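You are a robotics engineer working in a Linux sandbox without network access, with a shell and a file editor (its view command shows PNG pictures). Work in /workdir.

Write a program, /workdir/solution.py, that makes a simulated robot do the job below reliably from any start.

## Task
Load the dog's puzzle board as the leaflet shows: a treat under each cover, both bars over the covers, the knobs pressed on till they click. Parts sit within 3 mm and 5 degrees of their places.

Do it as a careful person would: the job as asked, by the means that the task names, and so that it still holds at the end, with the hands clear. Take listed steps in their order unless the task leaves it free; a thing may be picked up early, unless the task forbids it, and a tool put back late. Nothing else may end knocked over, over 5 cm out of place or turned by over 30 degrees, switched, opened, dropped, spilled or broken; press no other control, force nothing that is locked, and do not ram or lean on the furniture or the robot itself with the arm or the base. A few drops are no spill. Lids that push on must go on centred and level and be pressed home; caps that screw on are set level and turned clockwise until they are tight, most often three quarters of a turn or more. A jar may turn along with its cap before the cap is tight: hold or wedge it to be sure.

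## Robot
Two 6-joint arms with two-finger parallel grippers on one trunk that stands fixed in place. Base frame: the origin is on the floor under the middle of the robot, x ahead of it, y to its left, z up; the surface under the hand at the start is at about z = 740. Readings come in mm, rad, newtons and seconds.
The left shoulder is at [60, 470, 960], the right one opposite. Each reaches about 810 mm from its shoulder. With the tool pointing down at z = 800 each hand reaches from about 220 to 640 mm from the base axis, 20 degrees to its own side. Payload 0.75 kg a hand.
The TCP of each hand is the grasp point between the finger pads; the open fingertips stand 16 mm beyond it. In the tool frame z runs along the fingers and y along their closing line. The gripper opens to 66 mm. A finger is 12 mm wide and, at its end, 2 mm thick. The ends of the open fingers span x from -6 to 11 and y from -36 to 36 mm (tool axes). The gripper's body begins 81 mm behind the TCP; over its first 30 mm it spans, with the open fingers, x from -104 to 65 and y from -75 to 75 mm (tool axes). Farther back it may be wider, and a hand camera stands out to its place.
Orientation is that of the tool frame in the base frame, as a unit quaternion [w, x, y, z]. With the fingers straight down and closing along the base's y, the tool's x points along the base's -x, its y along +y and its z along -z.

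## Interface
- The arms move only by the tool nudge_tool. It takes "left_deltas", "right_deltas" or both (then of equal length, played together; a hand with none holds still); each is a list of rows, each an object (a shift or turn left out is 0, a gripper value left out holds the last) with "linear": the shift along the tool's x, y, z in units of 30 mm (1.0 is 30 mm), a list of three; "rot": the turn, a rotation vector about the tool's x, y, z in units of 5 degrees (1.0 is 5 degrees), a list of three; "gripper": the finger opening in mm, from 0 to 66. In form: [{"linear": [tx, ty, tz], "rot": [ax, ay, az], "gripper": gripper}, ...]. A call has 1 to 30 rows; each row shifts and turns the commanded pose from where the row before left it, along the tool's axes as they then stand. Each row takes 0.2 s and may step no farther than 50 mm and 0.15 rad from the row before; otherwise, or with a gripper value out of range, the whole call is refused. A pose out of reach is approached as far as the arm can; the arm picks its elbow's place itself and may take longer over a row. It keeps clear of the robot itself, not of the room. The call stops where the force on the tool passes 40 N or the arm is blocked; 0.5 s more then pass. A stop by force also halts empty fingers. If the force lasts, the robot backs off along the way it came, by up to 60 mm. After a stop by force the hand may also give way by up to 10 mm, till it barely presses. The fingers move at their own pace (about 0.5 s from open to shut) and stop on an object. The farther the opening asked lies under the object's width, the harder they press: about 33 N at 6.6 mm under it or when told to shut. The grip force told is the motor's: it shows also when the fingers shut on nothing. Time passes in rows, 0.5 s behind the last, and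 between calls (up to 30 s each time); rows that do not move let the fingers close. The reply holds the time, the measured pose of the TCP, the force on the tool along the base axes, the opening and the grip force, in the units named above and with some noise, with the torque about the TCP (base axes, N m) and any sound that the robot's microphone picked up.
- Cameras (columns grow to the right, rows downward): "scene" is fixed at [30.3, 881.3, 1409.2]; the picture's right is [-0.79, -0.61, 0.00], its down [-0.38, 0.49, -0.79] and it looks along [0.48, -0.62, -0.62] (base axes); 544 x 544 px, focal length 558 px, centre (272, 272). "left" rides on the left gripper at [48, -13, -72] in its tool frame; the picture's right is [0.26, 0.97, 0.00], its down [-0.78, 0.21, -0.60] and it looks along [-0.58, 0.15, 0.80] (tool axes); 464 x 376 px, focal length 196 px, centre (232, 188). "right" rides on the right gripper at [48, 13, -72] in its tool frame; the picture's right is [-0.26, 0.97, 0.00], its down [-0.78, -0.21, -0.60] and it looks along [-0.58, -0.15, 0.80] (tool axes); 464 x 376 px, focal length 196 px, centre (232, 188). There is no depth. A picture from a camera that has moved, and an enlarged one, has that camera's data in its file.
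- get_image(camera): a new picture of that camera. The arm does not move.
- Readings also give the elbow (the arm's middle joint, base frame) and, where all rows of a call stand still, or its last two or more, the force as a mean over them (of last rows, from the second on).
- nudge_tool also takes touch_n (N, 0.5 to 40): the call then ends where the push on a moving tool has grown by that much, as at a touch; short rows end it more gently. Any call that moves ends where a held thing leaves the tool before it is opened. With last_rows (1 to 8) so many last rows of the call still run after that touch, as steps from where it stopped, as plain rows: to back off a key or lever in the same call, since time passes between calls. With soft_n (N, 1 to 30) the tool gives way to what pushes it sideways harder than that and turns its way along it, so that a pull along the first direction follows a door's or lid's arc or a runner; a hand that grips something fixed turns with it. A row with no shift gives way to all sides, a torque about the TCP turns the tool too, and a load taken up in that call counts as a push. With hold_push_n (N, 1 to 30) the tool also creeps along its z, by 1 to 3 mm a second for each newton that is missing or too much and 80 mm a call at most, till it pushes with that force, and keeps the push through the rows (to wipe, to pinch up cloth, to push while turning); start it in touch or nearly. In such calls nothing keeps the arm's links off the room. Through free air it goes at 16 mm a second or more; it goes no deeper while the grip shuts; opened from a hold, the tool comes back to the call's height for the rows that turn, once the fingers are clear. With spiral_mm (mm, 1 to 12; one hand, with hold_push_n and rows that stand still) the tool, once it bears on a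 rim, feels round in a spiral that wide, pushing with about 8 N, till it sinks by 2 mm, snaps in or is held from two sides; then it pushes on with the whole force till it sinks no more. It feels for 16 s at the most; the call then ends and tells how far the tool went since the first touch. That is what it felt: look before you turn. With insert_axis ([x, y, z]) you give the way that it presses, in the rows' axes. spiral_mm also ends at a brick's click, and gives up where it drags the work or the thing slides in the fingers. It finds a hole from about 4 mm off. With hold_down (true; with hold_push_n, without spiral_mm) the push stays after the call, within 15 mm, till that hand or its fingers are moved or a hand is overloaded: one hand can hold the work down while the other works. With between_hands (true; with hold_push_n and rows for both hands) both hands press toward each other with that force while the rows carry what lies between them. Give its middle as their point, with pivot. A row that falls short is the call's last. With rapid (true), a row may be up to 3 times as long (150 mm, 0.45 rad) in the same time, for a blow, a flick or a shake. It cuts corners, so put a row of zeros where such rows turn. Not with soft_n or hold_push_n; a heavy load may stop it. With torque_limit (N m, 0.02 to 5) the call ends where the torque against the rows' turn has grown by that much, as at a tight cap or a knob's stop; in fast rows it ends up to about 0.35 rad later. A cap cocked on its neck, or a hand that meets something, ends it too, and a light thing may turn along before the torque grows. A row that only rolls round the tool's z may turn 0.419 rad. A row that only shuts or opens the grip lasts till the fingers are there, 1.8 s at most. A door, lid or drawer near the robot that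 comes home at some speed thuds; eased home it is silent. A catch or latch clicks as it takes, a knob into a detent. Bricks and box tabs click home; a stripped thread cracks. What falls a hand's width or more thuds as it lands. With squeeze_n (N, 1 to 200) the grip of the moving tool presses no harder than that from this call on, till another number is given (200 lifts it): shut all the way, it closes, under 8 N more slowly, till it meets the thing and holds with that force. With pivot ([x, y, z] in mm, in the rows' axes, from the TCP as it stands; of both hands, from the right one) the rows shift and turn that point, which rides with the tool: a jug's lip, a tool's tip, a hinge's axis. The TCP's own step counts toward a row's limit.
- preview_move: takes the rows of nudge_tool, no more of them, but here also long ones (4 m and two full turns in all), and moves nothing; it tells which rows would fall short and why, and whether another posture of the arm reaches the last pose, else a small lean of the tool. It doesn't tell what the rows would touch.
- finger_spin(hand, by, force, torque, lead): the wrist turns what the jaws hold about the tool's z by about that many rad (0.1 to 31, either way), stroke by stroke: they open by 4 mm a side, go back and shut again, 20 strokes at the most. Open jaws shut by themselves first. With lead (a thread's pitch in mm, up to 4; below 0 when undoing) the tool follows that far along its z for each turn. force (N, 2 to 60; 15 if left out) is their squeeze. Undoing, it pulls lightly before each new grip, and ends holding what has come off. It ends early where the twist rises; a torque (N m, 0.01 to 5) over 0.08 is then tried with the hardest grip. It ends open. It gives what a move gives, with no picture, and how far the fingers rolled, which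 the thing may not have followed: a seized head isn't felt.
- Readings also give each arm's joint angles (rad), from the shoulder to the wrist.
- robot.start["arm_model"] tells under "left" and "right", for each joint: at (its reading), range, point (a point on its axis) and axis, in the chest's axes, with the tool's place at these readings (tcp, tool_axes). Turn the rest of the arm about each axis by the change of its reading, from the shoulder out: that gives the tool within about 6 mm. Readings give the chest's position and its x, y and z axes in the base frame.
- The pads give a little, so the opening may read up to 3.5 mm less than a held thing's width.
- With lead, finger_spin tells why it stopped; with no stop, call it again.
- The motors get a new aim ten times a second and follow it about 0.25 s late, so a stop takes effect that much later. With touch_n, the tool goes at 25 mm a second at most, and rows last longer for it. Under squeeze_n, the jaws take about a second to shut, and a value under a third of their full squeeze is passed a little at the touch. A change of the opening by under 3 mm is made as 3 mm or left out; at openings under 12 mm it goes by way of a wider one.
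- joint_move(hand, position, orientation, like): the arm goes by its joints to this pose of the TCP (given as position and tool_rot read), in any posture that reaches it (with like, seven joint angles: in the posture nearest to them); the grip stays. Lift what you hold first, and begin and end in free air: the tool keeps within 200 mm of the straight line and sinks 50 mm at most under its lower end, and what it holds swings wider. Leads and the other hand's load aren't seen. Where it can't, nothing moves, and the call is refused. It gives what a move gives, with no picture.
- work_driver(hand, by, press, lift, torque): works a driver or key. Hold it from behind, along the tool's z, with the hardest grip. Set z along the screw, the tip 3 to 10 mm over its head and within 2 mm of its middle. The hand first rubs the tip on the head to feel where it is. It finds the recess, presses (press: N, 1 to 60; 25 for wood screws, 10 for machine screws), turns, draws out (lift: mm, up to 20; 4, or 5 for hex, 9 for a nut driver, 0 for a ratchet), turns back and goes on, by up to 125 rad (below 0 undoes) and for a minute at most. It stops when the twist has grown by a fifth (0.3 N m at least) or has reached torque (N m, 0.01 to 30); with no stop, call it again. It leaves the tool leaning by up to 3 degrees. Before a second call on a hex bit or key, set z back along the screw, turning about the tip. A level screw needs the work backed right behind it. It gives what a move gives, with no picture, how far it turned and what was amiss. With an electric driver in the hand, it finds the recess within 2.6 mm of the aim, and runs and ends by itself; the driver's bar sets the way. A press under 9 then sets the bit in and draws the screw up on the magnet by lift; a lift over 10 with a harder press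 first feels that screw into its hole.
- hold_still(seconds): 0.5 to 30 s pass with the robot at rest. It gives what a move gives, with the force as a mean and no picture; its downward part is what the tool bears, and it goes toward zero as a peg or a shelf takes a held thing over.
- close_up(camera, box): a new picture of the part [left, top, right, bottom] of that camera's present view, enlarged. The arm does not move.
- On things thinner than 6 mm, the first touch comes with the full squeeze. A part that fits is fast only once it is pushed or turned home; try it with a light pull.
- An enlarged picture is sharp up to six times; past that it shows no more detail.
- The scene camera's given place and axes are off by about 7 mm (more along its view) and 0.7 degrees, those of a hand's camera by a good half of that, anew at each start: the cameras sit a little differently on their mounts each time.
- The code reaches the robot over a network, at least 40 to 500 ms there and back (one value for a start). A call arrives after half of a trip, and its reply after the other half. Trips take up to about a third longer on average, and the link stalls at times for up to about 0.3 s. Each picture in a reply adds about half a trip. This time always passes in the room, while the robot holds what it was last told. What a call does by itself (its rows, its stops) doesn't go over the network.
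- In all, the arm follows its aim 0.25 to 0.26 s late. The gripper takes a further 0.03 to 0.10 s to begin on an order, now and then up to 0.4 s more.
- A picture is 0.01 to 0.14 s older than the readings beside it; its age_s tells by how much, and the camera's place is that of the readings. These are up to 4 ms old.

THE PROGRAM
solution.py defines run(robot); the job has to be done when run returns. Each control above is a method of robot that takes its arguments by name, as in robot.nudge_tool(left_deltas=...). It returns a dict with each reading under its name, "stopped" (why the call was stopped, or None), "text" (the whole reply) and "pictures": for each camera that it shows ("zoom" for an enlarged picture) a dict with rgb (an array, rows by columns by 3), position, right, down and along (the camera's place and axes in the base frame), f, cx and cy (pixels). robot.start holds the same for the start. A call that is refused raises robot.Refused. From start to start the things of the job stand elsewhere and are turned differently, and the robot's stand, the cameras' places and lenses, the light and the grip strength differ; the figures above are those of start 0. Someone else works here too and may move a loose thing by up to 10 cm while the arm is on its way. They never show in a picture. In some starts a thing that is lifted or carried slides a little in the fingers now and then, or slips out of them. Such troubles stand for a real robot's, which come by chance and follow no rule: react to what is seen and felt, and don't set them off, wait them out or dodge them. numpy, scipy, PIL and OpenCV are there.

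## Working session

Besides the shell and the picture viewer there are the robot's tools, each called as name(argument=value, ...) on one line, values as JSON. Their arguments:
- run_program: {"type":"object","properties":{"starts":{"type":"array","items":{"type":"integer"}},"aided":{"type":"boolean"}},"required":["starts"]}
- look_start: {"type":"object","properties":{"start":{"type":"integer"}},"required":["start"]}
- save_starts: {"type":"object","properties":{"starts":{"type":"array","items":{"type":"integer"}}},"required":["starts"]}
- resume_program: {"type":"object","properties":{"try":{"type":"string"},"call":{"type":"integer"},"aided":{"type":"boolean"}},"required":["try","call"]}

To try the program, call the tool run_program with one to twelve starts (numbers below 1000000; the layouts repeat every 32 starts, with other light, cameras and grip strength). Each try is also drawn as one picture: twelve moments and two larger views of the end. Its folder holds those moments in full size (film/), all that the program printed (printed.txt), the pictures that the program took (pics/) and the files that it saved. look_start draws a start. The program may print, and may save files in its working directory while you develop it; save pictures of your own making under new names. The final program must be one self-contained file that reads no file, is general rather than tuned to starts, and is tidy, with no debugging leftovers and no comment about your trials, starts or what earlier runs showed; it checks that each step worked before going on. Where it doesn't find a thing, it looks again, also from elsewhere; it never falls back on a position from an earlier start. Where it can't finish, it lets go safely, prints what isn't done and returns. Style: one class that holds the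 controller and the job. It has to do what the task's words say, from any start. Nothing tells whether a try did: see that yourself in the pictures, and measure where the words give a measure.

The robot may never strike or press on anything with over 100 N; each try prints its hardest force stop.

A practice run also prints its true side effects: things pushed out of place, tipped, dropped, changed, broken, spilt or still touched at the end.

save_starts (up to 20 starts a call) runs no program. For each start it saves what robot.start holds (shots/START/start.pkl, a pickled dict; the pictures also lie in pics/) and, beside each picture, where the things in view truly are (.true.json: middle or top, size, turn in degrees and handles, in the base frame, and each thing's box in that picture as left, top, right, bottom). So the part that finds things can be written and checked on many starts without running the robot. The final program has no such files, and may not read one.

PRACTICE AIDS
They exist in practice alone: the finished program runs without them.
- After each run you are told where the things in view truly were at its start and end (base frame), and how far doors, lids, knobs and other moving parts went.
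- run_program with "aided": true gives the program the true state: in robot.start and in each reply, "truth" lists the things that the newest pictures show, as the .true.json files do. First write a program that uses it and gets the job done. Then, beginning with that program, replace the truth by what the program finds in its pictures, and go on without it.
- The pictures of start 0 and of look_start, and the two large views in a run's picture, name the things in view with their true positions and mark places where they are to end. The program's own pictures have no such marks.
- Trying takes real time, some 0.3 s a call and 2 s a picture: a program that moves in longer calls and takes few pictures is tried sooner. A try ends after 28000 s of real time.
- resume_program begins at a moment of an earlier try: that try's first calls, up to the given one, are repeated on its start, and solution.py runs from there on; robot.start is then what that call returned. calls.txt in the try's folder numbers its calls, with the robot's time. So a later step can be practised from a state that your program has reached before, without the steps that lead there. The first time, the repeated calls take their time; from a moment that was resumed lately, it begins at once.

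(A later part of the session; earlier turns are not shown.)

```bash
cd /workdir && wc -l src/*.py && cat build.sh && cat src/a_head.py
```

```text
  483 src/a_head.py
  223 src/b_arms.py
  322 src/c_sight.py
  164 src/d_plan.py
  309 src/e_job.py
 1501 total
#!/bin/bash
cat src/*.py dev/state.py dev/base.py dev/tail_${1:-job}.py > solution.py && python3 -c "import ast;ast.parse(open('solution.py').read())" && wc -l solution.py
"""Loads the dog's puzzle board: six treats, six covers, two bars and two knobs.

The hand cameras find every part by fitting its outline to the edges in their
pictures. Views of the board calibrate both arms at the start. The board is then
drawn within reach, and each part is measured on the table, again in the fingers
over its place, and once more after it has been let go.

Lengths are in mm and angles in rad. A pose is a 4 x 4 matrix; a thing's origin
is the middle of its underside.
"""
from types import SimpleNamespace as Record

import cv2
import numpy as np
from numpy.linalg import inv, norm
from scipy.optimize import least_squares
from scipy.spatial import ConvexHull
from scipy.spatial.transform import Rotation

DEGREE = np.pi / 180
UP = np.array([0., 0., 1.])


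# Poses

def shift(x, y, z):
    x, y, z = np.broadcast_arrays(x, y, z)
    pose = np.tile(np.eye(4), x.shape + (1, 1))
    pose[..., :3, 3] = np.stack([x, y, z], -1)
    return pose


def turn(axis, angle):
    i, j = (axis + 1) % 3, (axis + 2) % 3
    pose = np.tile(np.eye(4), np.shape(angle) + (1, 1))
    pose[..., i, i] = pose[..., j, j] = np.cos(angle)
    pose[..., j, i], pose[..., i, j] = np.sin(angle), -np.sin(angle)
    return pose


def from_twist(twist):
    pose = shift(*twist[:3])
    pose[:3, :3] = Rotation.from_rotvec(twist[3:]).as_matrix()
    return pose


def to_twist(pose):
    return np.r_[pose[:3, 3], Rotation.from_matrix(pose[:3, :3]).as_rotvec()]


def carry(pose, points):
    return np.asarray(points) @ pose[:3, :3].T + pose[:3, 3]


def unit(vectors):
    return vectors / norm(vectors, axis=-1, keepdims=True)


def raised(pose, height):
    return shift(0, 0, height) @ pose


def heading(pose):
    return np.arctan2(pose[1, 0], pose[0, 0])


def tilt(pose):
    return np.arccos(np.clip(pose[2, 2], -1, 1))


def flat(pose):
    """A pose's place and heading on the table, as complex numbers."""
    return complex(*pose[:2, 3]), np.exp(1j * heading(pose))


def apart(one, other):
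    return norm(one[:2, 3] - other[:2, 3])


def levelled(pose, height):
    return shift(*pose[:2, 3], height) @ turn(2, heading(pose))


def pointing(yaw, lean):
    """The fingers point down, leaning towards the compass direction yaw."""
    return turn(2, yaw) @ turn(1, np.pi - np.asarray(lean))


# The arm, from its shoulder: waist, shoulder, elbow, forearm roll, wrist pitch, wrist roll

UPPER_ARM, ELBOW_OFFSET, FOREARM, HAND = 300., 59.5, 300., 199.8
JOINT_RANGE = np.array([[-1.5, -1.2, .48, -1.7, .22, -2.85], [1.5, 1.2, 2.9, 1.7, 2.1, 2.85]])
PLATFORM_FRONT, PLATFORM_TOP = 170., 835.


def forward(q):
    return (turn(2, q[..., 0]) @ turn(1, q[..., 1]) @ shift(ELBOW_OFFSET, 0, UPPER_ARM)
            @ turn(1, q[..., 2]) @ shift(0, 0, FOREARM)
            @ turn(2, q[..., 3]) @ turn(1, q[..., 4]) @ turn(2, q[..., 5]) @ shift(0, 0, HAND))


def inverse(pose):
    wrist = pose[..., :3, 3] - HAND * pose[..., :3, 2]
    upper, kink = np.hypot(ELBOW_OFFSET, UPPER_ARM), np.arctan2(ELBOW_OFFSET, UPPER_ARM)
    cosine = ((wrist ** 2).sum(-1) - upper ** 2 - FOREARM ** 2) / (2 * upper * FOREARM)
    bend = np.arccos(np.clip(cosine, -1, 1))
    waist = np.arctan2(wrist[..., 1], wrist[..., 0])
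    shoulder = (np.arctan2(norm(wrist[..., :2], axis=-1), wrist[..., 2]) - kink
                - np.arctan2(FOREARM * np.sin(bend), upper + FOREARM * np.cos(bend)))
    rest = turn(1, -shoulder - bend - kink) @ turn(2, -waist) @ pose
    return np.stack([waist, shoulder, bend + kink, np.arctan2(rest[..., 1, 2], rest[..., 0, 2]),
                     np.arccos(np.clip(rest[..., 2, 2], -1, 1)),
                     np.arctan2(rest[..., 2, 1], -rest[..., 2, 0])], -1)


def within_range(q, spare=0.):
    return ((q > JOINT_RANGE[0] + spare) & (q < JOINT_RANGE[1] - spare)).all(-1)


def jacobian(q, point=(0, 0, 0)):
    """How a point of the tool shifts, and how the tool turns, with each joint."""
    pose, nudged = forward(q), forward(q + 1e-5 * np.eye(6))
    return np.array([np.r_[carry(p, point) - carry(pose, point), to_twist(p @ inv(pose))[3:]]
                     for p in nudged]).T / 1e-5


# Shapes. An outline is a list of sides, each given by its outward normal and its distance.

def polygon(distances, first=0.):
    angles = first * DEGREE + np.arange(len(distances)) * 2 * np.pi / len(distances)
    return np.c_[np.cos(angles), np.sin(angles), distances]


def ellipse(a, b, count=24):
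    sides = polygon(np.ones(count), 180 / count) * [b, a, a * b]
    return sides / norm(sides[:, :2], axis=1, keepdims=True)


def rectangle(a, b, corner):
    x, y, _ = polygon(np.zeros(16)).T
    return np.c_[x, y, (a - corner) * abs(x) + (b - corner) * abs(y) + corner]


def ring(outline, grow, z, at=(0, 0)):
    pairs = np.stack([outline, np.roll(outline, -1, 0)], 1)
    corners = np.linalg.solve(pairs[..., :2], pairs[..., 2:] + grow)[..., 0] + at
    return np.c_[corners, np.full(len(corners), z)]


def solid(colour, points):
    """A convex body. One without a colour is not looked for; it only hides other things."""
    return Record(colour=colour, points=points,
                  planes=np.unique(ConvexHull(points).equations.round(4), axis=0))


def prism(colour, outline, profile, at=(0, 0)):
    return solid(colour, np.vstack([ring(outline, grow, z, at) for grow, z in profile]))


def rim(colour, points, bevel=0., by_tint=0.):
    """An edge of a top face, which lies to the left of it. It shows by its shade, and so much by its tint."""
    return Record(colour=colour, points=points, bevel=bevel, by_tint=by_tint)


def dotted(loop, pitch):
    """Evenly spaced points along a closed line, and its direction at each."""
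    sides = np.roll(loop, -1, 0) - loop
    lengths = norm(sides, axis=1)
    ends = np.cumsum(lengths)
    marks = np.arange(pitch / 2, ends[-1], pitch)
    k = np.searchsorted(ends, marks)
    return loop[k] + sides[k] * (1 - (ends[k] - marks) / lengths[k])[:, None], sides[k]


def pierces(body, eye, points, margin, depth):
    """Whether the rays from the eye, drawn depth times as far as the points, meet the body."""
    outside = body.planes[:, :3] @ eye + body.planes[:, 3] - margin
    rate = (points - eye) @ body.planes[:, :3].T + 1e-9
    crossing = -outside / rate
    return (np.where(rate < 0, crossing, 0).max(1, initial=0)
            < np.where(rate > 0, crossing, np.inf).min(1, initial=depth))


# The gripper: a finger's sections as (z, least x, greatest x, thickness), then boxes behind them

FINGER = [(17.5, -3, 8, 2), (-25, -12, 17, 19), (-42, -19, 23, 31), (-66, -21, 21, 27)]
GRIPPER_BOXES = [((-28, 28), (-75, 75), (-111, -78)), ((42, 66), (-24, 24), (-92, -69)),
                 ((-104, -25), (-25, 25), (-150, -95))]
PAD = np.array([2.5, 0., 11.])


def finger_section(section, gap, side):
    z, low, high, thickness = section
    return np.array([[x, side * (gap / 2 + y), z]
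                     for x, y in ((low, 0), (high, 0), (high, thickness), (low, thickness))])


def gripper_points(gap):
    levels = [np.array([np.interp(-z, [-s[0] for s in FINGER], column) for column in zip(*FINGER)])
              for z in np.arange(FINGER[0][0], FINGER[-1][0], -7.)]
    points = [dotted(finger_section(level, gap, side), 6)[0] for level in levels for side in (-1, 1)]
    for box in GRIPPER_BOXES:
        axes = [np.linspace(low, high, int((high - low) / 14) + 2) for low, high in box]
        points.append(np.stack(np.meshgrid(*axes), -1).reshape(-1, 3))
    return np.vstack(points)


def gripper_body(kind):
    """What has to stay clear of things as this kind of part is let go: all but the fingertips."""
    points = gripper_points(kind.width + kind.spare)
    return points[points[:, 2] < -15]


# The puzzle

TINTS = {'table': (-.17, -.07), 'white': (0, 0), 'wood': (.25, -.38), 'brown': (.33, -.25),
         'red': (.98, -.04), 'blue': (-.5, .58), 'yellow': (.2, -1.19), 'green': (-.62, -.54),
         'orange': (.66, -.72), 'purple': (.27, .66)}
GLARE = {'brown': (.17, -.08)}
BOARD_TOP, RECESS_FLOOR, WELL_FLOOR, COLLAR_TOP, POST_TOP = 39., 30., 8., 44., 70.
POSTS = [(116, -46), (-116, 46)]
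BAR_HOLES = [(-111, 0), (-35, 0), (41, 0), (111, 0)]


def top_face(colour, outline, edge, pitch, solids=()):
    """How a part looks where its sides are in deep shade."""
    return Record(outline=outline, rims=[rim(colour, edge)], pitch=pitch,
                  solids=[solid(None, body.points) for body in solids])


def cover_kind(colour, outline, symmetry, well):
    plate = prism(colour, outline, [(-1.3, 0), (0, 1.3), (0, 12), (-1, 13)])
    stem = prism(colour, ellipse(6.8, 6.8, 16), [(0, 13), (0, 35.5), (-1.6, 38)])
    return Record(colour=colour, outline=outline, symmetry=symmetry, solids=[plate, stem], rims=[],
                  seated=top_face(colour, outline, ring(outline, 0, 12.4), 1.5, [stem]),
                  pitch=1.5, height=38, face=11, floor=0, width=14, tips=18., sides=24, squeeze=200, spare=14,
                  well=well, seats=[shift(*well, RECESS_FLOOR)], entry=9., release=0.,
                  firmness=(1.5, .7, 1), limits=(2.5, 2.9, 7.5, 5.5 if symmetry < 24 else 360))


# A kind tells how a part looks (face: the height at which it is sought), how it is gripped (tips: the
# fingertips' height on it), and how far above its seat it begins to enter and is let go.
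COVERS = {
    'round cover': cover_kind('red', ellipse(25.45, 25.45), 24, (-106, -46)),
    'square cover': cover_kind('blue', polygon([23.4, 31.3] * 4), 4, (-30, -46)),
    'triangle cover': cover_kind('yellow', polygon([32.1, 20.2] * 3, 90), 3, (46, -46)),
    'pentagon cover': cover_kind('purple', polygon([23.6] * 5, -90), 5, (-46, 46)),
    'oval cover': cover_kind('orange', ellipse(30.2, 20.4), 2, (30, 46)),
    'hexagon cover': cover_kind('green', polygon([25.4] * 6, 90), 6, (106, 46))}
WELLS = [kind.well for kind in COVERS.values()]
TREAT_OUTLINE, BAR_OUTLINE = rectangle(8.6, 8.6, 3), rectangle(135, 16, 5.5)
TREAT = Record(colour='brown', outline=TREAT_OUTLINE, symmetry=4, rims=[],
               solids=[prism('brown', TREAT_OUTLINE, [(-2.3, 0), (0, 3), (0, 14), (-2.3, 17)])],
               seated=top_face('brown', TREAT_OUTLINE, ring(TREAT_OUTLINE, 0, 15), 1.),
               pitch=1., height=17, face=13, floor=2, width=17, tips=9.5, sides=4, squeeze=4, spare=3.5,
               seats=[shift(*well, WELL_FLOOR) for well in WELLS], entry=22., release=6.,
               firmness=(1, .4, 1), limits=(2, 5, 15, 3.3))
BAR = Record(colour='brown', outline=BAR_OUTLINE, symmetry=1,
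             solids=[prism(None, BAR_OUTLINE, [(0, 0), (0, 14)])],
             rims=[rim('brown', ring(ellipse(10, 10), 0, 14, hole)[::-1], 1.5, 1.) for hole in BAR_HOLES]
             + [rim('brown', ring(BAR_OUTLINE, 0, 14), 0., 1.)],
             pitch=2.5, height=14, face=10, floor=0, width=32, tips=3., sides=2, squeeze=200, spare=14,
             seats=[turn(2, yaw) @ shift(5, -46, COLLAR_TOP) for yaw in (0, np.pi)], entry=26., release=0.,
             firmness=(.1, .3, .7), limits=(6, 3.5, 6, 3),
             pull=Record(holes=BAR_HOLES, tips=8., slack=4., give=0., reach=725., gyration=85.))
KNOB = Record(colour='white', outline=ellipse(15, 15), symmetry=24, rims=[],
              solids=[prism('white', ellipse(14.65, 14.65), [(-1.5, 0), (0, 2), (0, 20), (-3.4, 26)])],
              pitch=1.5, height=26, face=13, floor=0, width=30, tips=6., sides=24, squeeze=200, spare=14,
              seats=[shift(*post, COLLAR_TOP + BAR.height) for post in POSTS], entry=12., release=0.,
              firmness=(1, .7, 1), limits=(4, 7, 10, 360))
BAR.seated, KNOB.seated = BAR, KNOB
BAR_ENDS = Record(outline=BAR_OUTLINE, solids=BAR.solids, rims=BAR.rims[:1] + BAR.rims[3:], pitch=2.5)
BAR_MIDDLE = Record(outline=BAR_OUTLINE, solids=[], rims=BAR.rims[1:3], pitch=1.5)


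def board_kind(covered=()):
    """The board, with these kinds of cover in their recesses."""
    outline = rectangle(150, 95, 9)
    rims = [rim('wood', ring(outline, 0, BOARD_TOP))]
    solids = [prism(None, outline, [(0, 0), (0, BOARD_TOP - 2)])]
    for post in POSTS:
        solids.append(prism(None, ellipse(7, 7, 12), [(0, BOARD_TOP), (0, POST_TOP)], post))
    for kind in COVERS.values():
        if any(kind is other for other in covered):
            rims.append(rim(kind.colour, carry(kind.seats[0], kind.seated.rims[0].points)))
            solids.append(solid(None, carry(kind.seats[0], kind.seated.solids[0].points)))
        else:
            rims.append(rim('wood', ring(kind.outline, 2.4, BOARD_TOP, kind.well)[::-1], 1.5))
    return Record(colour='wood', outline=outline, symmetry=1, rims=rims, solids=solids, pitch=3.,
                  height=POST_TOP, face=BOARD_TOP,
                  pull=Record(holes=WELLS, tips=20., slack=18., give=5., reach=625., gyration=135.))


# Pictures

def chroma(rgb):
    logs = np.log(rgb + 4)
    return logs[..., ::2] - logs[..., 1:2]


def likeness(rgb, cast, colour):
    """Near 1 where the tint is nearer to this colour than to any other, in light or shade."""
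    tint = chroma(rgb) - cast

    def distance(*tints):
        return np.min([norm(tint - np.clip(tint @ pure / (pure @ pure + 1e-6), .8, 1.4)[..., None] * pure, axis=-1)
                       for pure in np.float32(tints)], 0)

    own = distance(*(tints[colour] for tints in (TINTS, GLARE) if colour in tints))
    return 1 / (1 + (own / (distance(*(TINTS[name] for name in TINTS if name != colour)) + 1e-4)) ** 4)


def pixels(view, points):
    seen = carry(inv(view.pose), points)
    return (view.centre + view.focal * seen[..., :2] / np.maximum(seen[..., 2:], 1e-3)).astype(np.float32)


def near(views, pose, distance):
    return [view for view in views if norm((view.pose - pose)[:3, 3]) < distance]


def shown(view, spots):
    """Whether these pixels lie in the picture and clear of the fingers."""
    height, width = view.open.shape
    return view.open[np.clip(spots[..., 1], 0, height - 1).astype(int),
                     np.clip(spots[..., 0], 0, width - 1).astype(int)] > 0


def sampled(view, spots):
    spots = np.clip(spots, -9, 9999)
    return cv2.remap(view.rgb, spots[..., 0], spots[..., 1], cv2.INTER_LINEAR,
                     borderMode=cv2.BORDER_REPLICATE)


def contour(view, kind, pose, screens):
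    """Yields the visible stretches of a thing's edges: points and outward normals in its frame."""
    camera = inv(pose) @ view.pose
    eye = camera[:3, 3]
    loops = [(edge, None) for edge in kind.rims]
    for body in kind.solids:
        seen = carry(inv(camera), body.points)
        ahead = seen[:, 2] > 8
        if body.colour and ahead.sum() > 3:
            hull = cv2.convexHull(np.float32(seen[ahead, :2] / seen[ahead, 2:]), clockwise=True,
                                  returnPoints=False)[:, 0]
            loops.append((rim(body.colour, body.points[ahead][hull], by_tint=1.), body))
    for edge, owner in loops:
        points, ways = dotted(edge.points, kind.pitch)
        bevel = edge.bevel
        if bevel:
            lip = bevel * (unit(np.cross(ways, UP)) - UP)
            points = points + lip * ((np.cross(points - eye, ways) * lip).sum(1) > 0)[:, None]
        clear = shown(view, pixels(view, carry(pose, points)))
        points, ways, clear = points[clear], ways[clear], clear[clear]
        for body in kind.solids:
            if body is not owner:
                blends = owner is not None and body.colour == edge.colour
                clear &= ~pierces(body, eye, points, *((.7, np.inf) if blends else (-.2 - bevel, .99)))
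        for screen in screens:
            into = inv(screen.pose) @ pose
            for body in screen.kind.solids:
                clear &= ~pierces(body, carry(into, eye), carry(into, points), 1.5, .97)
        if clear.any():
            yield edge, owner is None, points[clear], unit(np.cross(points - eye, ways)[clear])


def edges(view, kind, pose, span, screens):
    """Seeks each edge point along its normal; a row holds point, normal, offset, pixel size, found."""
    rows = [np.zeros((0, 9))]
    for edge, is_rim, points, normals in contour(view, kind, pose, screens):
        places, across = carry(pose, points), normals @ pose[:3, :3].T
        pixel = .5 / norm(pixels(view, places + .5 * across) - pixels(view, places), axis=1)
        stride = np.maximum(span / 16, .4 * pixel)
        offsets = stride[:, None] * np.arange(-20, 21)
        rgb = sampled(view, pixels(view, places[:, None] + offsets[..., None] * across[:, None]))
        alike = likeness(rgb, view.arm.cast, edge.colour)
        change = rgb[:, 3:-5] - rgb[:, 5:-3]
        strength = edge.by_tint * norm(change, axis=2) * (alike[:, :-8] - alike[:, 8:]).clip(0)
        if is_rim:
            channel = np.insert(TINTS[edge.colour], 1, 0).argmax()
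            bright = alike * rgb[..., channel]
            strength += np.sqrt((bright[:, 3:-5] - bright[:, 5:-3]).clip(0)
                                * (change[..., channel] + .3 * norm(change, axis=2)).clip(0))
        before, at, after = strength[:, :-2], strength[:, 1:-1], strength[:, 2:]
        peaks = at * ((at >= before) & (at > after))
        best = np.arange(len(points)), peaks.argmax(1)
        between = .5 * (before - after)[best] / np.minimum((before - 2 * at + after)[best], -1e-6)
        offset = (best[1] - 15 + between.clip(-.5, .5)) * stride
        rows.append(np.c_[points, normals, offset, pixel, peaks[best] > 3])
    return np.vstack(rows)


def belief(shifts, turns, frame=np.eye(4)):
    """How firmly a guess is held that may be off by so many mm and degrees in this frame of the thing."""
    rotation, place = inv(frame)[:3, :3], inv(frame)[:3, 3]
    seen = np.block([[rotation, np.cross(place, rotation.T).T], [np.zeros((3, 3)), rotation]])
    seen /= np.r_[shifts, np.multiply(turns, DEGREE)][:, None]
    return seen.T @ seen


def standing(sideways, height, tipped, turned):
    return belief((sideways, sideways, height), (tipped, tipped, turned))


def track(views, kind, guess, prior, spans, screens=()):
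    """Fits a thing's pose to its edges, seeking them within each span in turn.

    The score is the share of its visible edges that were found; share is their length in girths.
    """
    pose = guess
    for span in spans:
        rows = np.vstack([edges(view, kind, pose, span, screens) for view in views])
        slopes = np.c_[rows[:, 3:6], np.cross(rows[:, :3], rows[:, 3:6])]
        offset, pixel, found = rows[:, 6:].T
        move, strayed = np.zeros(6), to_twist(inv(guess) @ pose)
        for slack in (3, 2, 1, 1, 1):
            miss = (offset - slopes @ move) / (slack * np.maximum(span / 6, .6 * pixel))
            weight = found / (1 + miss ** 2) / (.4 + pixel) ** 2
            info = slopes.T @ (slopes * weight[:, None])
            move = np.linalg.solve(info + prior, slopes.T @ (weight * offset) - prior @ strayed)
        pose = pose @ from_twist(move)
    good = (found * (abs(offset - slopes @ move) < .5 + .8 * pixel)).sum()
    girth = len(dotted(ring(kind.outline, 0, 0), kind.pitch)[0])
    return Record(pose=pose, info=info, score=good / max(len(rows), 12), share=good / girth,
                  visible=len(rows) / girth)


# A map of the table top

CELL = 3.
CELLS = np.stack(np.meshgrid(np.arange(150, 930, CELL), np.arange(-810, 810, CELL), indexing='ij'), -1)


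def cell_of(points):
    if np.iscomplexobj(points):
        points = np.stack([points.real, points.imag], -1)
    index = np.round((points[..., :2] - CELLS[0, 0]) / CELL).astype(int)
    return tuple(np.clip(index[..., k], 0, CELLS.shape[k] - 1) for k in (0, 1))


def paint(grid, points, value):
    corners = np.int32(np.round((points[:, 1::-1] - CELLS[0, 0, ::-1]) / CELL * 16))
    cv2.fillConvexPoly(grid, cv2.convexHull(corners), value, shift=4)


def stencil(kind, yaw):
    """Scores up to 2 where the thing's outline is filled and has an empty band around it."""
    size = int(norm(ring(kind.outline, 18, 0), axis=1).max() / CELL) + 1
    spots = np.stack(np.mgrid[-size:size + 1, -size:size + 1], -1) * CELL @ turn(2, yaw)[:2, :2]
    beyond = (spots @ kind.outline[:, :2].T - kind.outline[:, 2]).max(-1)
    inside, band = beyond < -1, (beyond > 5) & (beyond < 16)
    return np.float32(inside / inside.sum() - band / band.sum())


def slides(kind, middles, facings, room, shoulders):
    """Where straight pulls by each hole can bring a thing from these flat poses, by a free way."""
    edge = dotted(ring(kind.outline, 0, 0), 16)[0][:, :2] @ [1, 1j]
    holes = np.array(kind.pull.holes) @ [1, 1j]

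    def reached(spots):
        distances = abs(spots[:, None] - shoulders)
        return (distances > 240) & (distances < kind.pull.reach)

    def clearance(middle, facing):
        return room[cell_of(middle[:, None] + facing[:, None] * edge)].min(1)

    steps = 10 * np.exp(1j * np.arange(0, 360, 15) * DEGREE)
    origin, hole, step = (grid.ravel() for grid in np.meshgrid(np.arange(len(middles)), holes, steps))
    least = (clearance(middles, facings) - 2).clip(0, 12)
    middle, facing, ends = middles[origin], facings[origin], []
    able = reached(middle + facing * hole)
    for count in range(1, 31):
        lever = facing * hole
        facing = facing * np.exp(1j * (lever.conj() * step).imag / (kind.pull.gyration ** 2 + abs(hole) ** 2))
        middle = middle + lever + step - facing * hole
        able &= reached(middle + facing * hole)
        free = able.any(1) & ((count < 3) | (clearance(middle, facing) > least[origin]))
        origin, hole, step, middle, facing, able = (row[free] for row in (origin, hole, step, middle, facing, able))
        ends.append((origin, hole, count * step, middle, facing))
    columns = map(np.concatenate, zip(*ends[2:]))
    return Record(**dict(zip(('origin', 'hole', 'way', 'middle', 'facing'), columns)))
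```

```bash
cd /workdir && cat src/b_arms.py
```

```text
# Joint friction: how far the command must lead a joint that moves, to either side of its rest
FRICTION = np.array([.003, .022, .0085, .0035, .005, .0045])
TRAVEL_HEIGHT = 96.
FARTHEST_VIEW = 580.  # keeps the hand short of the leaflet
STEEPEST = 30  # degrees of lean with which a part is still fitted
COARSE, FINE = (14, 10, 7, 5, 3, 2, 1.5), (5, 3, 2, 1.5, 1.5)
UNCALIBRATED, ON_TABLE = standing(30, 15, 4, 30), standing(8, .7, .25, 3)
LEVEL, ASKEW = standing(30, 1.5, 1, 30), standing(30, 15, 15, 30)


class PuzzleLoader:
    """The controller and the job. A step that fails raises RuntimeError and is tried anew."""

    def __init__(self, robot):
        self.robot = robot
        self.table = 740.
        self.arms = []
        for hand, sign in (('left', -1), ('right', 1)):
            model = robot.start['arm_model'][hand]
            shoulder = shift(*np.round(np.add(model['point'][1], robot.start['chest position'])))
            self.arms.append(Record(
                hand=hand, signs=np.array([sign, 1, 1, sign, 1, sign]), shoulder=shoulder, base=shoulder,
                offsets=np.zeros(6), mount=np.eye(4), cast=np.zeros(2, np.float32), lenses=[],
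                aim=None, way=np.zeros(6), bias=np.zeros(6), parked=False, held=None, hold=None))
        self.shoulders = np.array([flat(arm.shoulder)[0] for arm in self.arms])
        self.read(robot.start)
        self.board = Record(name='board', kind=board_kind(), pose=None, seat=None, lost=False)
        kinds = [('treat', TREAT)] * 6 + list(COVERS.items()) + [('bar', BAR)] * 2 + [('knob', KNOB)] * 2
        self.parts = [Record(name=name, kind=kind, pose=None, last=None, seat=None, done=False,
                             clicked=False, grasps=0, misses=0, looks=0) for name, kind in kinds]
        self.pressed = None
        self.bare = np.zeros(CELLS.shape[:2], np.uint8)
        self.dice = np.random.default_rng(0)

    # Moving the arms

    def read(self, reply):
        self.reply = reply
        for arm in self.arms:
            q = np.array(reply[arm.hand + '_joint angles'])[[0, 1, 3, 4, 5, 6]] * arm.signs
            miss = reply[arm.hand + '_position'] - (arm.shoulder @ forward(q))[:3, 3]
            slopes = jacobian(q)[:3]
            arm.q = q + slopes.T @ np.linalg.solve(slopes @ slopes.T + 4e4 * np.eye(3), miss)
            arm.gap = reply[arm.hand + '_finger_gap']
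            arm.force = np.array(reply[arm.hand + '_wrist_force'])

    def call(self, control, **arguments):
        try:
            self.read(getattr(self.robot, control)(**arguments))
        except self.robot.Refused as refusal:
            raise RuntimeError(f'{control} was refused: {refusal}') from None
        if self.pressed and 'snap' in self.reply['text']:
            self.pressed.clicked = True
        return self.reply

    @staticmethod
    def tool(arm, q=None):
        """Where the tool truly is at these joint readings."""
        return arm.base @ forward((arm.q if q is None else q) + arm.offsets)

    @staticmethod
    def joints(arm, pose):
        """The joint readings at which the tool truly has this pose."""
        return inverse(inv(arm.base) @ pose) - arm.offsets

    @staticmethod
    def lead(arm, q):
        """How far the command has to be ahead of the joints, against friction and weight."""
        pose = forward(q)
        load = norm(pose[:2, 3] - HAND * pose[:2, 2]) / 500
        return (arm.way * FRICTION + [0, -.026, -.005, 0, 0, 0] + arm.bias) * [1, load, 1, 1, 1, 1]

    def anchor(self, arm):
        """Gives the arm an absolute command where it stands, so that relative rows can follow."""
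        arm.way = np.zeros(6)
        aim = arm.q + self.lead(arm, arm.q)
        pose = arm.shoulder @ forward(aim)
        x, y, z, w = Rotation.from_matrix(pose[:3, :3]).as_quat()
        self.call('joint_move', hand=arm.hand, position=pose[:3, 3].tolist(), orientation=[w, x, y, z],
                  like=np.insert(aim * arm.signs, 2, 0).tolist())
        arm.aim = aim

    def nudge(self, arm, rows, **options):
        """Plays these rows. A stop leaves the command unknown, so the arm is then anchored."""
        stop = self.call('nudge_tool', **{arm.hand + '_deltas': rows}, **options)['stopped']
        slipped = stop and arm.held and 'left the tool' in stop
        if slipped:
            self.forget(self.release(arm))
        if stop or 'hold_push_n' in options:
            self.anchor(arm)
        if slipped:
            raise RuntimeError(f'a part has slipped out of the {arm.hand} hand')
        return stop

    def send(self, arm, aims):
        """Plays these joint commands as rows."""
        rows = []
        for aim in aims:
            whole = to_twist(inv(forward(arm.aim)) @ forward(aim))
            count = 1 + int(max(norm(whole[:3]) / 42, norm(whole[3:]) / .13))
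            poses = forward(np.linspace(arm.aim, aim, count + 1))
            for step in map(to_twist, inv(poses[:-1]) @ poses[1:]):
                rows.append({'linear': (step[:3] / 30).tolist(), 'rot': (step[3:] / DEGREE / 5).tolist()})
            arm.aim = aim
        arm.parked = False
        for first in range(0, len(rows), 30):
            if stop := self.nudge(arm, rows[first:first + 30]):
                raise RuntimeError(f'the {arm.hand} arm was stopped: {stop}')

    def push(self, arm, force, slant=0., **options):
        """Bears down with this force, slanted towards the shoulder against the joints' friction."""
        tool = self.tool(arm)
        way = slant * unit((arm.shoulder - tool)[:3, 3] * [1, 1, 0]) - UP
        self.nudge(arm, [{}] * 12, hold_push_n=force, insert_axis=(unit(way) @ tool[:3, :3]).tolist(), **options)

    def glide(self, arm, goals, pace=25.):
        """Moves through these poses by at most pace a row, keeping to the heights between them."""
        if not within_range(self.joints(arm, goals[-1]), -.1):
            raise RuntimeError(f'the {arm.hand} arm cannot reach there')
        aims, q = [], arm.q
        for goal in goals:
            start, end = self.tool(arm, q), self.joints(arm, goal)
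            count = 1 + int(max(norm(goal[:3, 3] - start[:3, 3]) / pace, abs(end - q).max() / .11))
            poses = self.tool(arm, np.linspace(q, end, count + 1)[1:])
            line = np.linspace(start[:3, 3], goal[:3, 3], count + 1)[1:]
            axes = slice(0, 3) if apart(start, goal) < 60 and abs(end - q)[3:].max() < .5 else slice(2, 3)
            poses[:, axes, 3] = line[:, axes]
            for step in self.joints(arm, poses):
                arm.way = np.where(abs(step - q) > 4e-4, np.sign(step - q), arm.way)
                q = step
                aims.append(q + self.lead(arm, q))
            aims.append(aims[-1])
        self.send(arm, aims)

    def trim(self, arm, goal, point, pace=4.):
        """Makes a small move of a point of the tool, by as few of the stickier joints as will do."""
        slopes, now = jacobian(arm.q + arm.offsets, point), self.tool(arm)
        error = np.r_[carry(goal, point) - carry(now, point), to_twist(goal @ inv(now))[3:]]
        slack = np.array([.15, .15, 1.2, .7 * DEGREE, .7 * DEGREE, .2 * DEGREE])
        for free in ([3, 4, 5], [0, 3, 4, 5], [1, 3, 4, 5], [0, 1, 3, 4, 5], [0, 2, 3, 4, 5], range(6)):
            move = np.zeros(6)
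            move[free] = np.linalg.lstsq(slopes[:, free] / slack[:, None], error / slack, rcond=None)[0]
            if (abs(slopes @ move - error) < slack).all():
                break
        way = np.where(abs(move) > 8e-4, np.sign(move), arm.way)
        before = self.lead(arm, arm.q)
        arm.way = way
        start = arm.aim + .85 * (self.lead(arm, arm.q) - before)
        count = 1 + int(norm(error[:3]) / pace)
        self.send(arm, [start + move * min(k / count, 1) for k in range(1, count + 2)])

    def settle(self, arm, goal, point=PAD, within=.7):
        """Trims until the point is that near its goal sideways, and the tool is set right."""
        for _ in range(7):
            now = self.tool(arm)
            miss, twist = carry(goal, point) - carry(now, point), to_twist(goal @ inv(now))[3:] / DEGREE
            if (norm(miss[:2]) < within and abs(miss[2]) < 2.5
                    and norm(twist[:2]) < 1.3 and abs(twist[2]) < .7 * within):
                return
            self.trim(arm, raised(goal, -miss[2] * (abs(miss[2]) < 2.5)), point)

    def descend(self, arm, goal, point, guided=0.):
        """Lowers a point of the tool to its goal; gives up where it is held up.

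        Over the last guided mm, the part is left to find its own way sideways.
        """
        lag = 0.
        while lag < (5 if arm.force[2] > 6 else 13):
            now = self.tool(arm)
            height = (carry(now, point) - carry(goal, point))[2]
            if height < 1.25:
                return True
            step = height / np.ceil(height / 11)
            self.trim(arm, raised(goal, height - step) if height > guided else raised(now, -step), point)
            lag += step - (carry(now, point) - carry(self.tool(arm), point))[2]
        return False

    def relax(self, arm):
        """Takes all push out of the command, so that the tool stays put when it lets go."""
        arm.way = np.zeros(6)
        self.send(arm, [arm.q + self.lead(arm, arm.q)])

    def rise(self, arm, height):
        self.glide(arm, [raised(self.tool(arm), height)], 8)

    def underside(self, arm, pose):
        """The lowest height of the gripper and what it holds, with the tool at this pose."""
        points = gripper_points(arm.gap)
        if arm.held:
            points = np.vstack([points, carry(arm.hold, arm.held.kind.solids[0].points)])
        return carry(pose, points)[:, 2].min()

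    def aloft(self, arm, pose):
        return raised(pose, max(0., self.table + TRAVEL_HEIGHT - self.underside(arm, pose)))

    def travel(self, arm, goal):
        """Goes up, over everything on the table and down, with the other arm out of the way."""
        for other in self.arms:
            if other is not arm:
                self.park(other)
        now = self.tool(arm)
        self.glide(arm, [self.aloft(arm, now), self.aloft(arm, goal), goal])
        if norm((goal - self.tool(arm))[:3, 3]) > 18:
            self.anchor(arm)
            raise RuntimeError(f'the {arm.hand} arm fell short')
        arm.bias += .3 * (self.joints(arm, goal) - arm.q).clip(-.012, .012)

    def park(self, arm):
        if not arm.parked:
            outward = -.25 * arm.signs[0]
            goal = arm.shoulder @ turn(2, outward) @ shift(290, 0, 100) @ pointing(0, 0)
            self.glide(arm, [self.aloft(arm, self.tool(arm)), goal], 35)
            arm.parked = True

    def grip(self, arm, gap, squeeze=200):
        self.nudge(arm, [{'gripper': gap}], squeeze_n=squeeze)

    def release(self, arm):
        """Books the held part as lying where the arm has it now."""
        part, arm.held = arm.held, None
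        part.pose = self.tool(arm) @ arm.hold
        return part
```

```bash
cd /workdir && cat src/c_sight.py
```

```text
    # Seeing

    def look(self, arm):
        """Takes a picture with the hand's camera, whose place also tells the joints more finely."""
        picture = self.robot.get_image(camera=arm.hand)['pictures'][arm.hand]
        camera = shift(*picture['position'])
        camera[:3, :3] = Rotation.from_matrix(
            np.array([picture['right'], picture['down'], picture['along']]).T).as_matrix()
        arm.lenses.append(to_twist(inv(arm.shoulder @ forward(arm.q)) @ camera))
        arm.lens = from_twist(np.median(arm.lenses, 0))
        arm.q = inverse(inv(arm.shoulder) @ camera @ inv(arm.lens))
        view = Record(arm=arm, q=arm.q, gap=arm.gap, lens=arm.lens, focal=picture['f'],
                      centre=np.array([picture['cx'], picture['cy']]) - .5,
                      rgb=cv2.GaussianBlur(np.float32(picture['rgb']), (0, 0), .7))
        self.orient(view)
        return view

    def orient(self, view):
        """Works out where the camera stood and which pixels the fingers leave open."""
        tool = self.tool(view.arm, view.q)
        view.pose = tool @ view.arm.mount @ view.lens
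        hidden = np.zeros(view.rgb.shape[:2], np.uint8)
        for side in (-1, 1):
            sections = [carry(tool, finger_section(section, view.gap, side)) for section in FINGER]
            for pair in zip(sections, sections[1:]):
                spots = np.int32(np.clip(pixels(view, np.vstack(pair)), -9999, 9999))
                cv2.fillConvexPoly(hidden, cv2.convexHull(spots), 1)
        margin = 2 * int(view.focal / (90 if view.arm.offsets.any() else 16)) + 1
        view.open = np.pad(1 - cv2.dilate(hidden, np.ones((margin, margin)))[3:-3, 3:-3], 3)

    def from_above(self, view, height):
        """The picture laid out on the map, for that height, and the cells that it shows."""
        places = np.dstack([CELLS, np.full(CELLS.shape[:2], self.table + height)])
        spots = pixels(view, places)
        steep = unit(view.pose[:3, 3] - places)[..., 2] > .42
        return sampled(view, spots), shown(view, spots) & steep & (CELLS[..., 0] > PLATFORM_FRONT)

    def balance(self, arm, views):
        """Takes the camera's colour cast from the commonest tint before the robot, the table's."""
        middle = (abs(CELLS - [470, 0]) < [230, 520]).all(-1)
        tints = np.vstack([chroma(rgb[known & middle]) for rgb, known in
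                           (self.from_above(view, 0) for view in views)])
        tint = np.median(tints, 0)
        for reach in (.3, .15, .08, .05, .05):
            tint = np.median(tints[norm(tints - tint, axis=1) < reach], 0)
        arm.cast = np.float32(tint - TINTS['table'])

    def note_bare(self, view):
        rgb, known = self.from_above(view, 0)
        self.bare |= known & (likeness(rgb, view.arm.cast, 'table') > .5)

    def things(self, without=None):
        """The things whose place is known, brought up to date with the board and the hands."""
        for part in self.parts:
            if part.seat is not None:
                part.pose = self.board.pose @ part.seat
        for arm in self.arms:
            if arm.held:
                arm.held.pose = self.tool(arm) @ arm.hold
        return [thing for thing in [self.board] + self.parts
                if thing is not without and thing.pose is not None]

    def screens(self, thing):
        """The other things that may stand between a camera and this one."""
        others = self.things(thing)
        if thing is self.board:
            return [other for other in others if other.seat is None or other.kind.width > 20]
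        return others[1:] if thing.kind is TREAT else others

    def spot(self, view, kind, level=0., prior=LEVEL):
        """Every fit of this kind of thing that the view bears out, standing level above the table."""
        rgb, known = self.from_above(view, level + kind.face)
        signal = np.float32(known * (2 * likeness(rgb, view.arm.cast, kind.colour) - 1))
        long = kind.symmetry == 1
        yaws = np.arange(0, np.pi, 5 * DEGREE) if long else np.arange(0, 2 * np.pi / kind.symmetry, .35)
        if not hasattr(kind, 'stencils'):
            kind.stencils = [stencil(kind, yaw) for yaw in yaws]
        scores = np.array([cv2.filter2D(signal, -1, pattern, borderType=cv2.BORDER_CONSTANT)
                           for pattern in kind.stencils])
        fits = []
        for _ in range(10):
            k, i, j = np.unravel_index(scores.argmax(), scores.shape)
            if scores[k, i, j] < .8:
                break
            place = shift(*CELLS[i, j], self.table + level)
            tries = [yaws[k], yaws[k] + np.pi] if long else yaws
            spans = COARSE[2 * (kind is TREAT):]
            screens = [thing for thing in self.things() if thing.seat is not None and thing.kind is BAR]
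            fits.append(max((track([view], kind, place @ turn(2, yaw), prior, spans, screens) for yaw in tries),
                            key=lambda fit: fit.score))
            taken = np.zeros(known.shape, np.uint8)
            paint(taken, carry(place @ turn(2, yaws[k]), ring(kind.outline, 16, 0) * (1 + .4 * long)), 1)
            scores[:, taken > 0] = 0
        return [fit for fit in fits if fit.score > .7 and fit.share > .5 - .25 * bool(screens)]

    def sight(self, views, kind):
        """Fits of this kind of part as it stands on the table, each from a single view."""
        return [fit for view in views for fit in self.spot(view, kind, kind.floor)]

    def hunt(self, views, kind):
        """Fits of this kind of part at any height and tilt, scored by how well all views bear them out."""
        fits, screens = [], self.things()
        for level, prior in ((kind.floor, LEVEL), (BOARD_TOP, LEVEL), (12, ASKEW), (36, ASKEW), (60, ASKEW)):
            for fit in (fit for view in views for fit in self.spot(view, kind, level, prior)):
                if self.plausible(kind, fit.pose):
                    checks = [track([view], kind, fit.pose, standing(3, 3, 1, 2), FINE, screens)
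                              for view in near(views, fit.pose, 470)]
                    scores = [check.score - norm((check.pose - fit.pose)[:3, 3]) / 60
                              for check in checks if check.visible > .4]
                    if len(scores) > (level != kind.floor):
                        fit.score = np.mean(scores) - .07 * (prior is ASKEW)
                        fits.append(fit)
        return [fit for fit in fits if fit.score > .62]

    def take_stock(self, views, finder):
        """Gives a pose to each missing part that the finder makes out in these views."""
        for kind in {id(part.kind): part.kind for part in self.parts if part.pose is None}.values():
            for fit in sorted(finder(views, kind), key=lambda fit: -fit.score - .2 * min(fit.share, 1)):
                part = next((part for part in self.parts if part.kind is kind and part.pose is None), None)
                if part and self.plausible(kind, fit.pose):
                    part.seat = next((seat for seat in self.fittings(kind) if norm(
                        to_twist(inv(self.board.pose @ seat) @ fit.pose) / ([5] * 3 + [.2] * 3)) < 1.4), None)
                    part.pose = self.right_way_round(views, fit.pose) if kind is BAR else fit.pose

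    def plausible(self, kind, pose):
        """Whether a new find is within reach, and not just a piece of something that is known."""
        middle = carry(pose, [0, 0, kind.face / 2])
        for other in self.things():
            inside = carry(inv(other.pose), middle)
            beyond = (other.kind.outline[:, :2] @ inside[:2] - other.kind.outline[:, 2]).max()
            top = np.inf if other.kind is kind is TREAT else min(other.kind.face + 3, RECESS_FLOOR - 3)
            if beyond < 7 and -7 < inside[2] < top:
                return False
        corners = carry(pose, ring(kind.outline, 0, 0))[:, :2] @ [1, 1j]
        return abs(np.subtract.outer(corners, self.shoulders)).min() < 735

    @staticmethod
    def right_way_round(views, pose):
        """A bar's pose with its uneven middle holes where the views show them; None if they don't."""
        ways, scores = turn(2, np.array([0, np.pi])), np.zeros(2)
        for view in views:
            fit = track([view], BAR_ENDS, pose, standing(5, 1.5, .5, 3), COARSE[2:])
            if fit.visible > .9 and fit.score > .75:
                scores += [track([view], BAR_MIDDLE, fit.pose @ way, standing(*[.01] * 4), (2.5,)).score
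                           for way in ways]
        return pose @ ways[scores.argmax()] if np.ptp(scores) > .35 else None

    def forget(self, thing):
        if thing is self.board:
            thing.lost = True
        else:
            thing.last, thing.pose, thing.seat, thing.looks = thing.pose[:3, 3], None, None, 0

    def refit(self, views, thing, prior, least=.7, looks=None):
        """Measures a thing anew, near where it should be; tells whether it is there."""
        screens = self.screens(thing)
        fit = track(views, looks or thing.kind, thing.pose, prior, FINE, screens)
        if fit.score < .88:
            fit = max(fit, track(views, looks or thing.kind, thing.pose, prior, COARSE, screens),
                      key=lambda fit: fit.score)
        if fit.score > least:
            thing.pose = fit.pose
        return fit.score > least

    def refit_board(self, view):
        self.board.pose = levelled(self.board.pose, self.table)
        self.board.lost = not self.refit([view], self.board, ON_TABLE, .55)
        if self.board.lost:
            raise RuntimeError('the board is not where it was')

    def viewpoint(self, arm, target, swing, elevation, distance, roll):
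        """The tool pose from which the camera sees the target, above the fingers in its picture."""
        bearing = swing + np.arctan2(*(target - arm.shoulder[:3, 3])[1::-1])
        lens = arm.lens[:3, 3]
        ray = unit(np.array([-.27, -lens[1] / 150, 1.]))
        pose = pointing(bearing, np.pi / 2 - elevation - np.arcsin(-ray[0])) @ turn(2, roll)
        return shift(*target) @ pose @ shift(*-(lens + distance * ray))

    def look_from(self, arm, pose):
        self.travel(arm, pose)
        if not arm.held and arm.gap < 60:
            self.grip(arm, 66)
        return self.look(arm)

    def circle(self, target, height, rolls):
        """Yields views of the target from different sides, as steep as an arm can take them."""
        arm = next((arm for arm in self.arms if arm.held), None) or min(
            self.arms, key=lambda arm: norm(target - arm.shoulder[:3, 3]) + 90 * arm.parked)
        for roll in sorted(rolls, reverse=bool(arm.q[5] > 0)):
            roll += self.dice.uniform(-.2, .2)
            for elevation in np.arange(80, 20, -5) * DEGREE:
                pose = self.aloft(arm, self.viewpoint(arm, target, 0, elevation, height / np.sin(elevation), roll))
                if within_range(self.joints(arm, pose), .12) and pose[0, 3] < FARTHEST_VIEW:
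                    yield self.look_from(arm, pose)
                    break

    def sweep(self, arm, twist=0.):
        """Pictures of all the table that lies within this arm's reach."""
        views = []
        for radius, lean, bearings in ((400, -5, (-.25, .4, 1.)), (520, 25, (.85, .35, -.1))):
            for bearing in bearings:
                swing = turn(2, arm.signs[0] * (bearing + twist / 2))
                pose = arm.shoulder @ swing @ shift(radius, 0, 20) @ pointing(twist, lean * DEGREE)
                views.append(self.look_from(arm, pose))
        return views

    def search(self, part):
        """Looks for a missing part where it was last, and at every third try all over the table."""
        part.looks += 1
        if part.last is not None and part.looks % 3:
            target = np.r_[part.last[:2] + self.dice.uniform(-40, 40, 2) * (part.looks > 1), self.table + 20]
            views = list(self.circle(target, 310 if part.kind is BAR else 240, (-1.1, 0, 1.1)))
        else:
            views = [view for arm in self.arms for view in self.sweep(arm, self.dice.uniform(-.5, .5))]
        for other in self.things(self.board):
            if other.seat is None:
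                fits = [track([view], other.kind, other.pose, standing(8, 2, 1, 10), spans, self.screens(other))
                        for view in near(views, other.pose, 330) for spans in (FINE, COARSE)]
                if max((fit.score for fit in fits if fit.visible > .7), default=1) < .55:
                    self.forget(other)
        for view in views:
            self.note_bare(view)
            self.notice_treats(view)
        self.take_stock(views, self.hunt)

    def notice_treats(self, view):
        """Books the treats that the view shows in wells taken for empty; tells whether there were any."""
        held = [arm.held for arm in self.arms if arm.held]
        loose = [part for part in self.parts if part.kind is TREAT and part.seat is None
                 and not any(part is other for other in held)]
        fits = [(seat, track([view], TREAT.seated, self.board.pose @ seat, standing(4, 2, 1, 20), COARSE[2:], held))
                for seat in self.vacancies(TREAT) if near([view], self.board.pose @ seat, 280)]
        filled = [seat for seat, fit in fits if fit.score > .8 and fit.share > .72]
        for seat, part in zip(filled, sorted(loose, key=lambda part: part.pose is not None)):
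            part.seat, part.pose = seat, self.board.pose @ seat
        return bool(filled and loose)

    def find_board(self, views, prior=LEVEL):
        fits = [fit for view in views for fit in self.spot(view, self.board.kind, prior=prior)]
        if fits:
            self.board.pose = max(fits, key=lambda fit: fit.score + .05 * fit.share).pose
        return bool(fits)

    def regain_board(self):
        """Looks for the board where it should be, and failing that all over the table."""
        for view in self.circle(self.board.pose[:3, 3], 320, [self.dice.uniform(-1, 1)]):
            self.note_bare(view)
            if self.refit([view], self.board, standing(10, 1.5, .5, 5), .75) or self.find_board([view]):
                self.board.lost = False
                return
        self.board.lost = not self.find_board([view for arm in self.arms for view in self.sweep(arm)])

    def study_board(self, arm, count=8):
        """Views the board from the most varied postures, and fits it in each view."""
        target = carry(self.board.pose, [0, 0, BOARD_TOP])
        poses = np.array([self.viewpoint(arm, target, swing, elevation * DEGREE, distance, roll)
                          for swing in (-.9, -.45, 0, .45, .9) for elevation in (42, 55, 70, 85)
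                          for distance in (230, 280) for roll in (-1.1, -.5, 0, .5, 1.1)])
        postures = self.joints(arm, poses)
        usable = (within_range(postures, .15) & (poses[:, 2, 3] > self.table + 125)
                  & (poses[:, 0, 3] < FARTHEST_VIEW))
        poses, postures = poses[usable], postures[usable] * [2, 1.5, 1, 1.5, 1.5, .7]
        chosen = [norm(postures - postures.mean(0), axis=1).argmin()]
        while len(chosen) < count:
            chosen.append(norm(postures[:, None] - postures[chosen], axis=2).min(1).argmax())
        sightings = []
        for k in chosen[:1] + sorted(chosen[1:], key=lambda k: postures[k, 5]):
            view = self.look_from(arm, poses[k])
            guesses = [fit.pose for fit in self.spot(view, self.board.kind, prior=UNCALIBRATED)]
            fits = [track([view], self.board.kind, guess, standing(30, 30, 5, 5), (20,) + COARSE)
                    for guess in guesses + [self.board.pose]]
            fit = max(fits, key=lambda fit: fit.score)
            if fit.score > .8 and fit.share > .6:
                doubt = inv(fit.info) + np.diag([.3] * 3 + [.001] * 3) ** 2
                sightings.append(Record(view=view, camera=inv(fit.pose) @ view.pose,
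                                        weight=inv(np.linalg.cholesky(doubt))))
        return sightings

    def calibrate(self, sightings):
        """Fits joint offsets and camera mounts so that all sightings show one level board."""
        rough = levelled(self.board.pose, self.table)
        doubt = np.r_[50, 50, 4, .2, np.tile(np.r_[[.02, .008, .008, .04, .04, .04], [3.5] * 3, [.005] * 5], 2)]

        def misses(values):
            self.board.pose = rough @ shift(*values[:3]) @ turn(2, values[3])
            for arm, own in zip(self.arms, values[4:].reshape(2, -1)):
                arm.offsets, arm.mount = own[:6], from_twist(own[6:12])
                arm.base = arm.shoulder @ turn(0, own[12]) @ turn(1, own[13])
            return np.array([s.weight @ to_twist(s.camera @ inv(
                self.tool(s.view.arm, s.view.q) @ s.view.arm.mount @ s.view.lens) @ self.board.pose)
                for s in sightings])

        best = least_squares(lambda x: np.r_[misses(x * doubt).ravel(), x], np.zeros(len(doubt)),
                             loss='soft_l1', f_scale=3).x
        agree = norm(misses(best * doubt), axis=1) < 8
        self.table = self.board.pose[2, 3]
        return all(sum(ok for ok, s in zip(agree, sightings) if s.view.arm is arm) >= 6 for arm in self.arms)

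    def survey(self):
        """Calibrates the arms on the board and finds the parts."""
        views, twist = [], self.dice.uniform(-.3, .3) * bool(self.arms[0].lenses)
        for arm in self.arms:
            self.anchor(arm)
        for arm in self.arms:
            own = self.sweep(arm, twist)
            self.balance(arm, own)
            views += own
        if not self.find_board(views, UNCALIBRATED):
            raise RuntimeError('the board is not to be seen')
        sightings = [sighting for arm in self.arms[::-1] for sighting in self.study_board(arm)]
        if not (sightings and self.calibrate(sightings)):
            raise RuntimeError('the views of the board do not agree')
        views += [sighting.view for sighting in sightings]
        for view in views:
            self.orient(view)
            self.note_bare(view)
        self.take_stock(views, self.sight)
        for thing in self.things():
            if thing.kind is not TREAT:  # under the treats is their tray
                paint(self.bare, carry(thing.pose, ring(thing.kind.outline, 14, 0)), 1)
        return True
```

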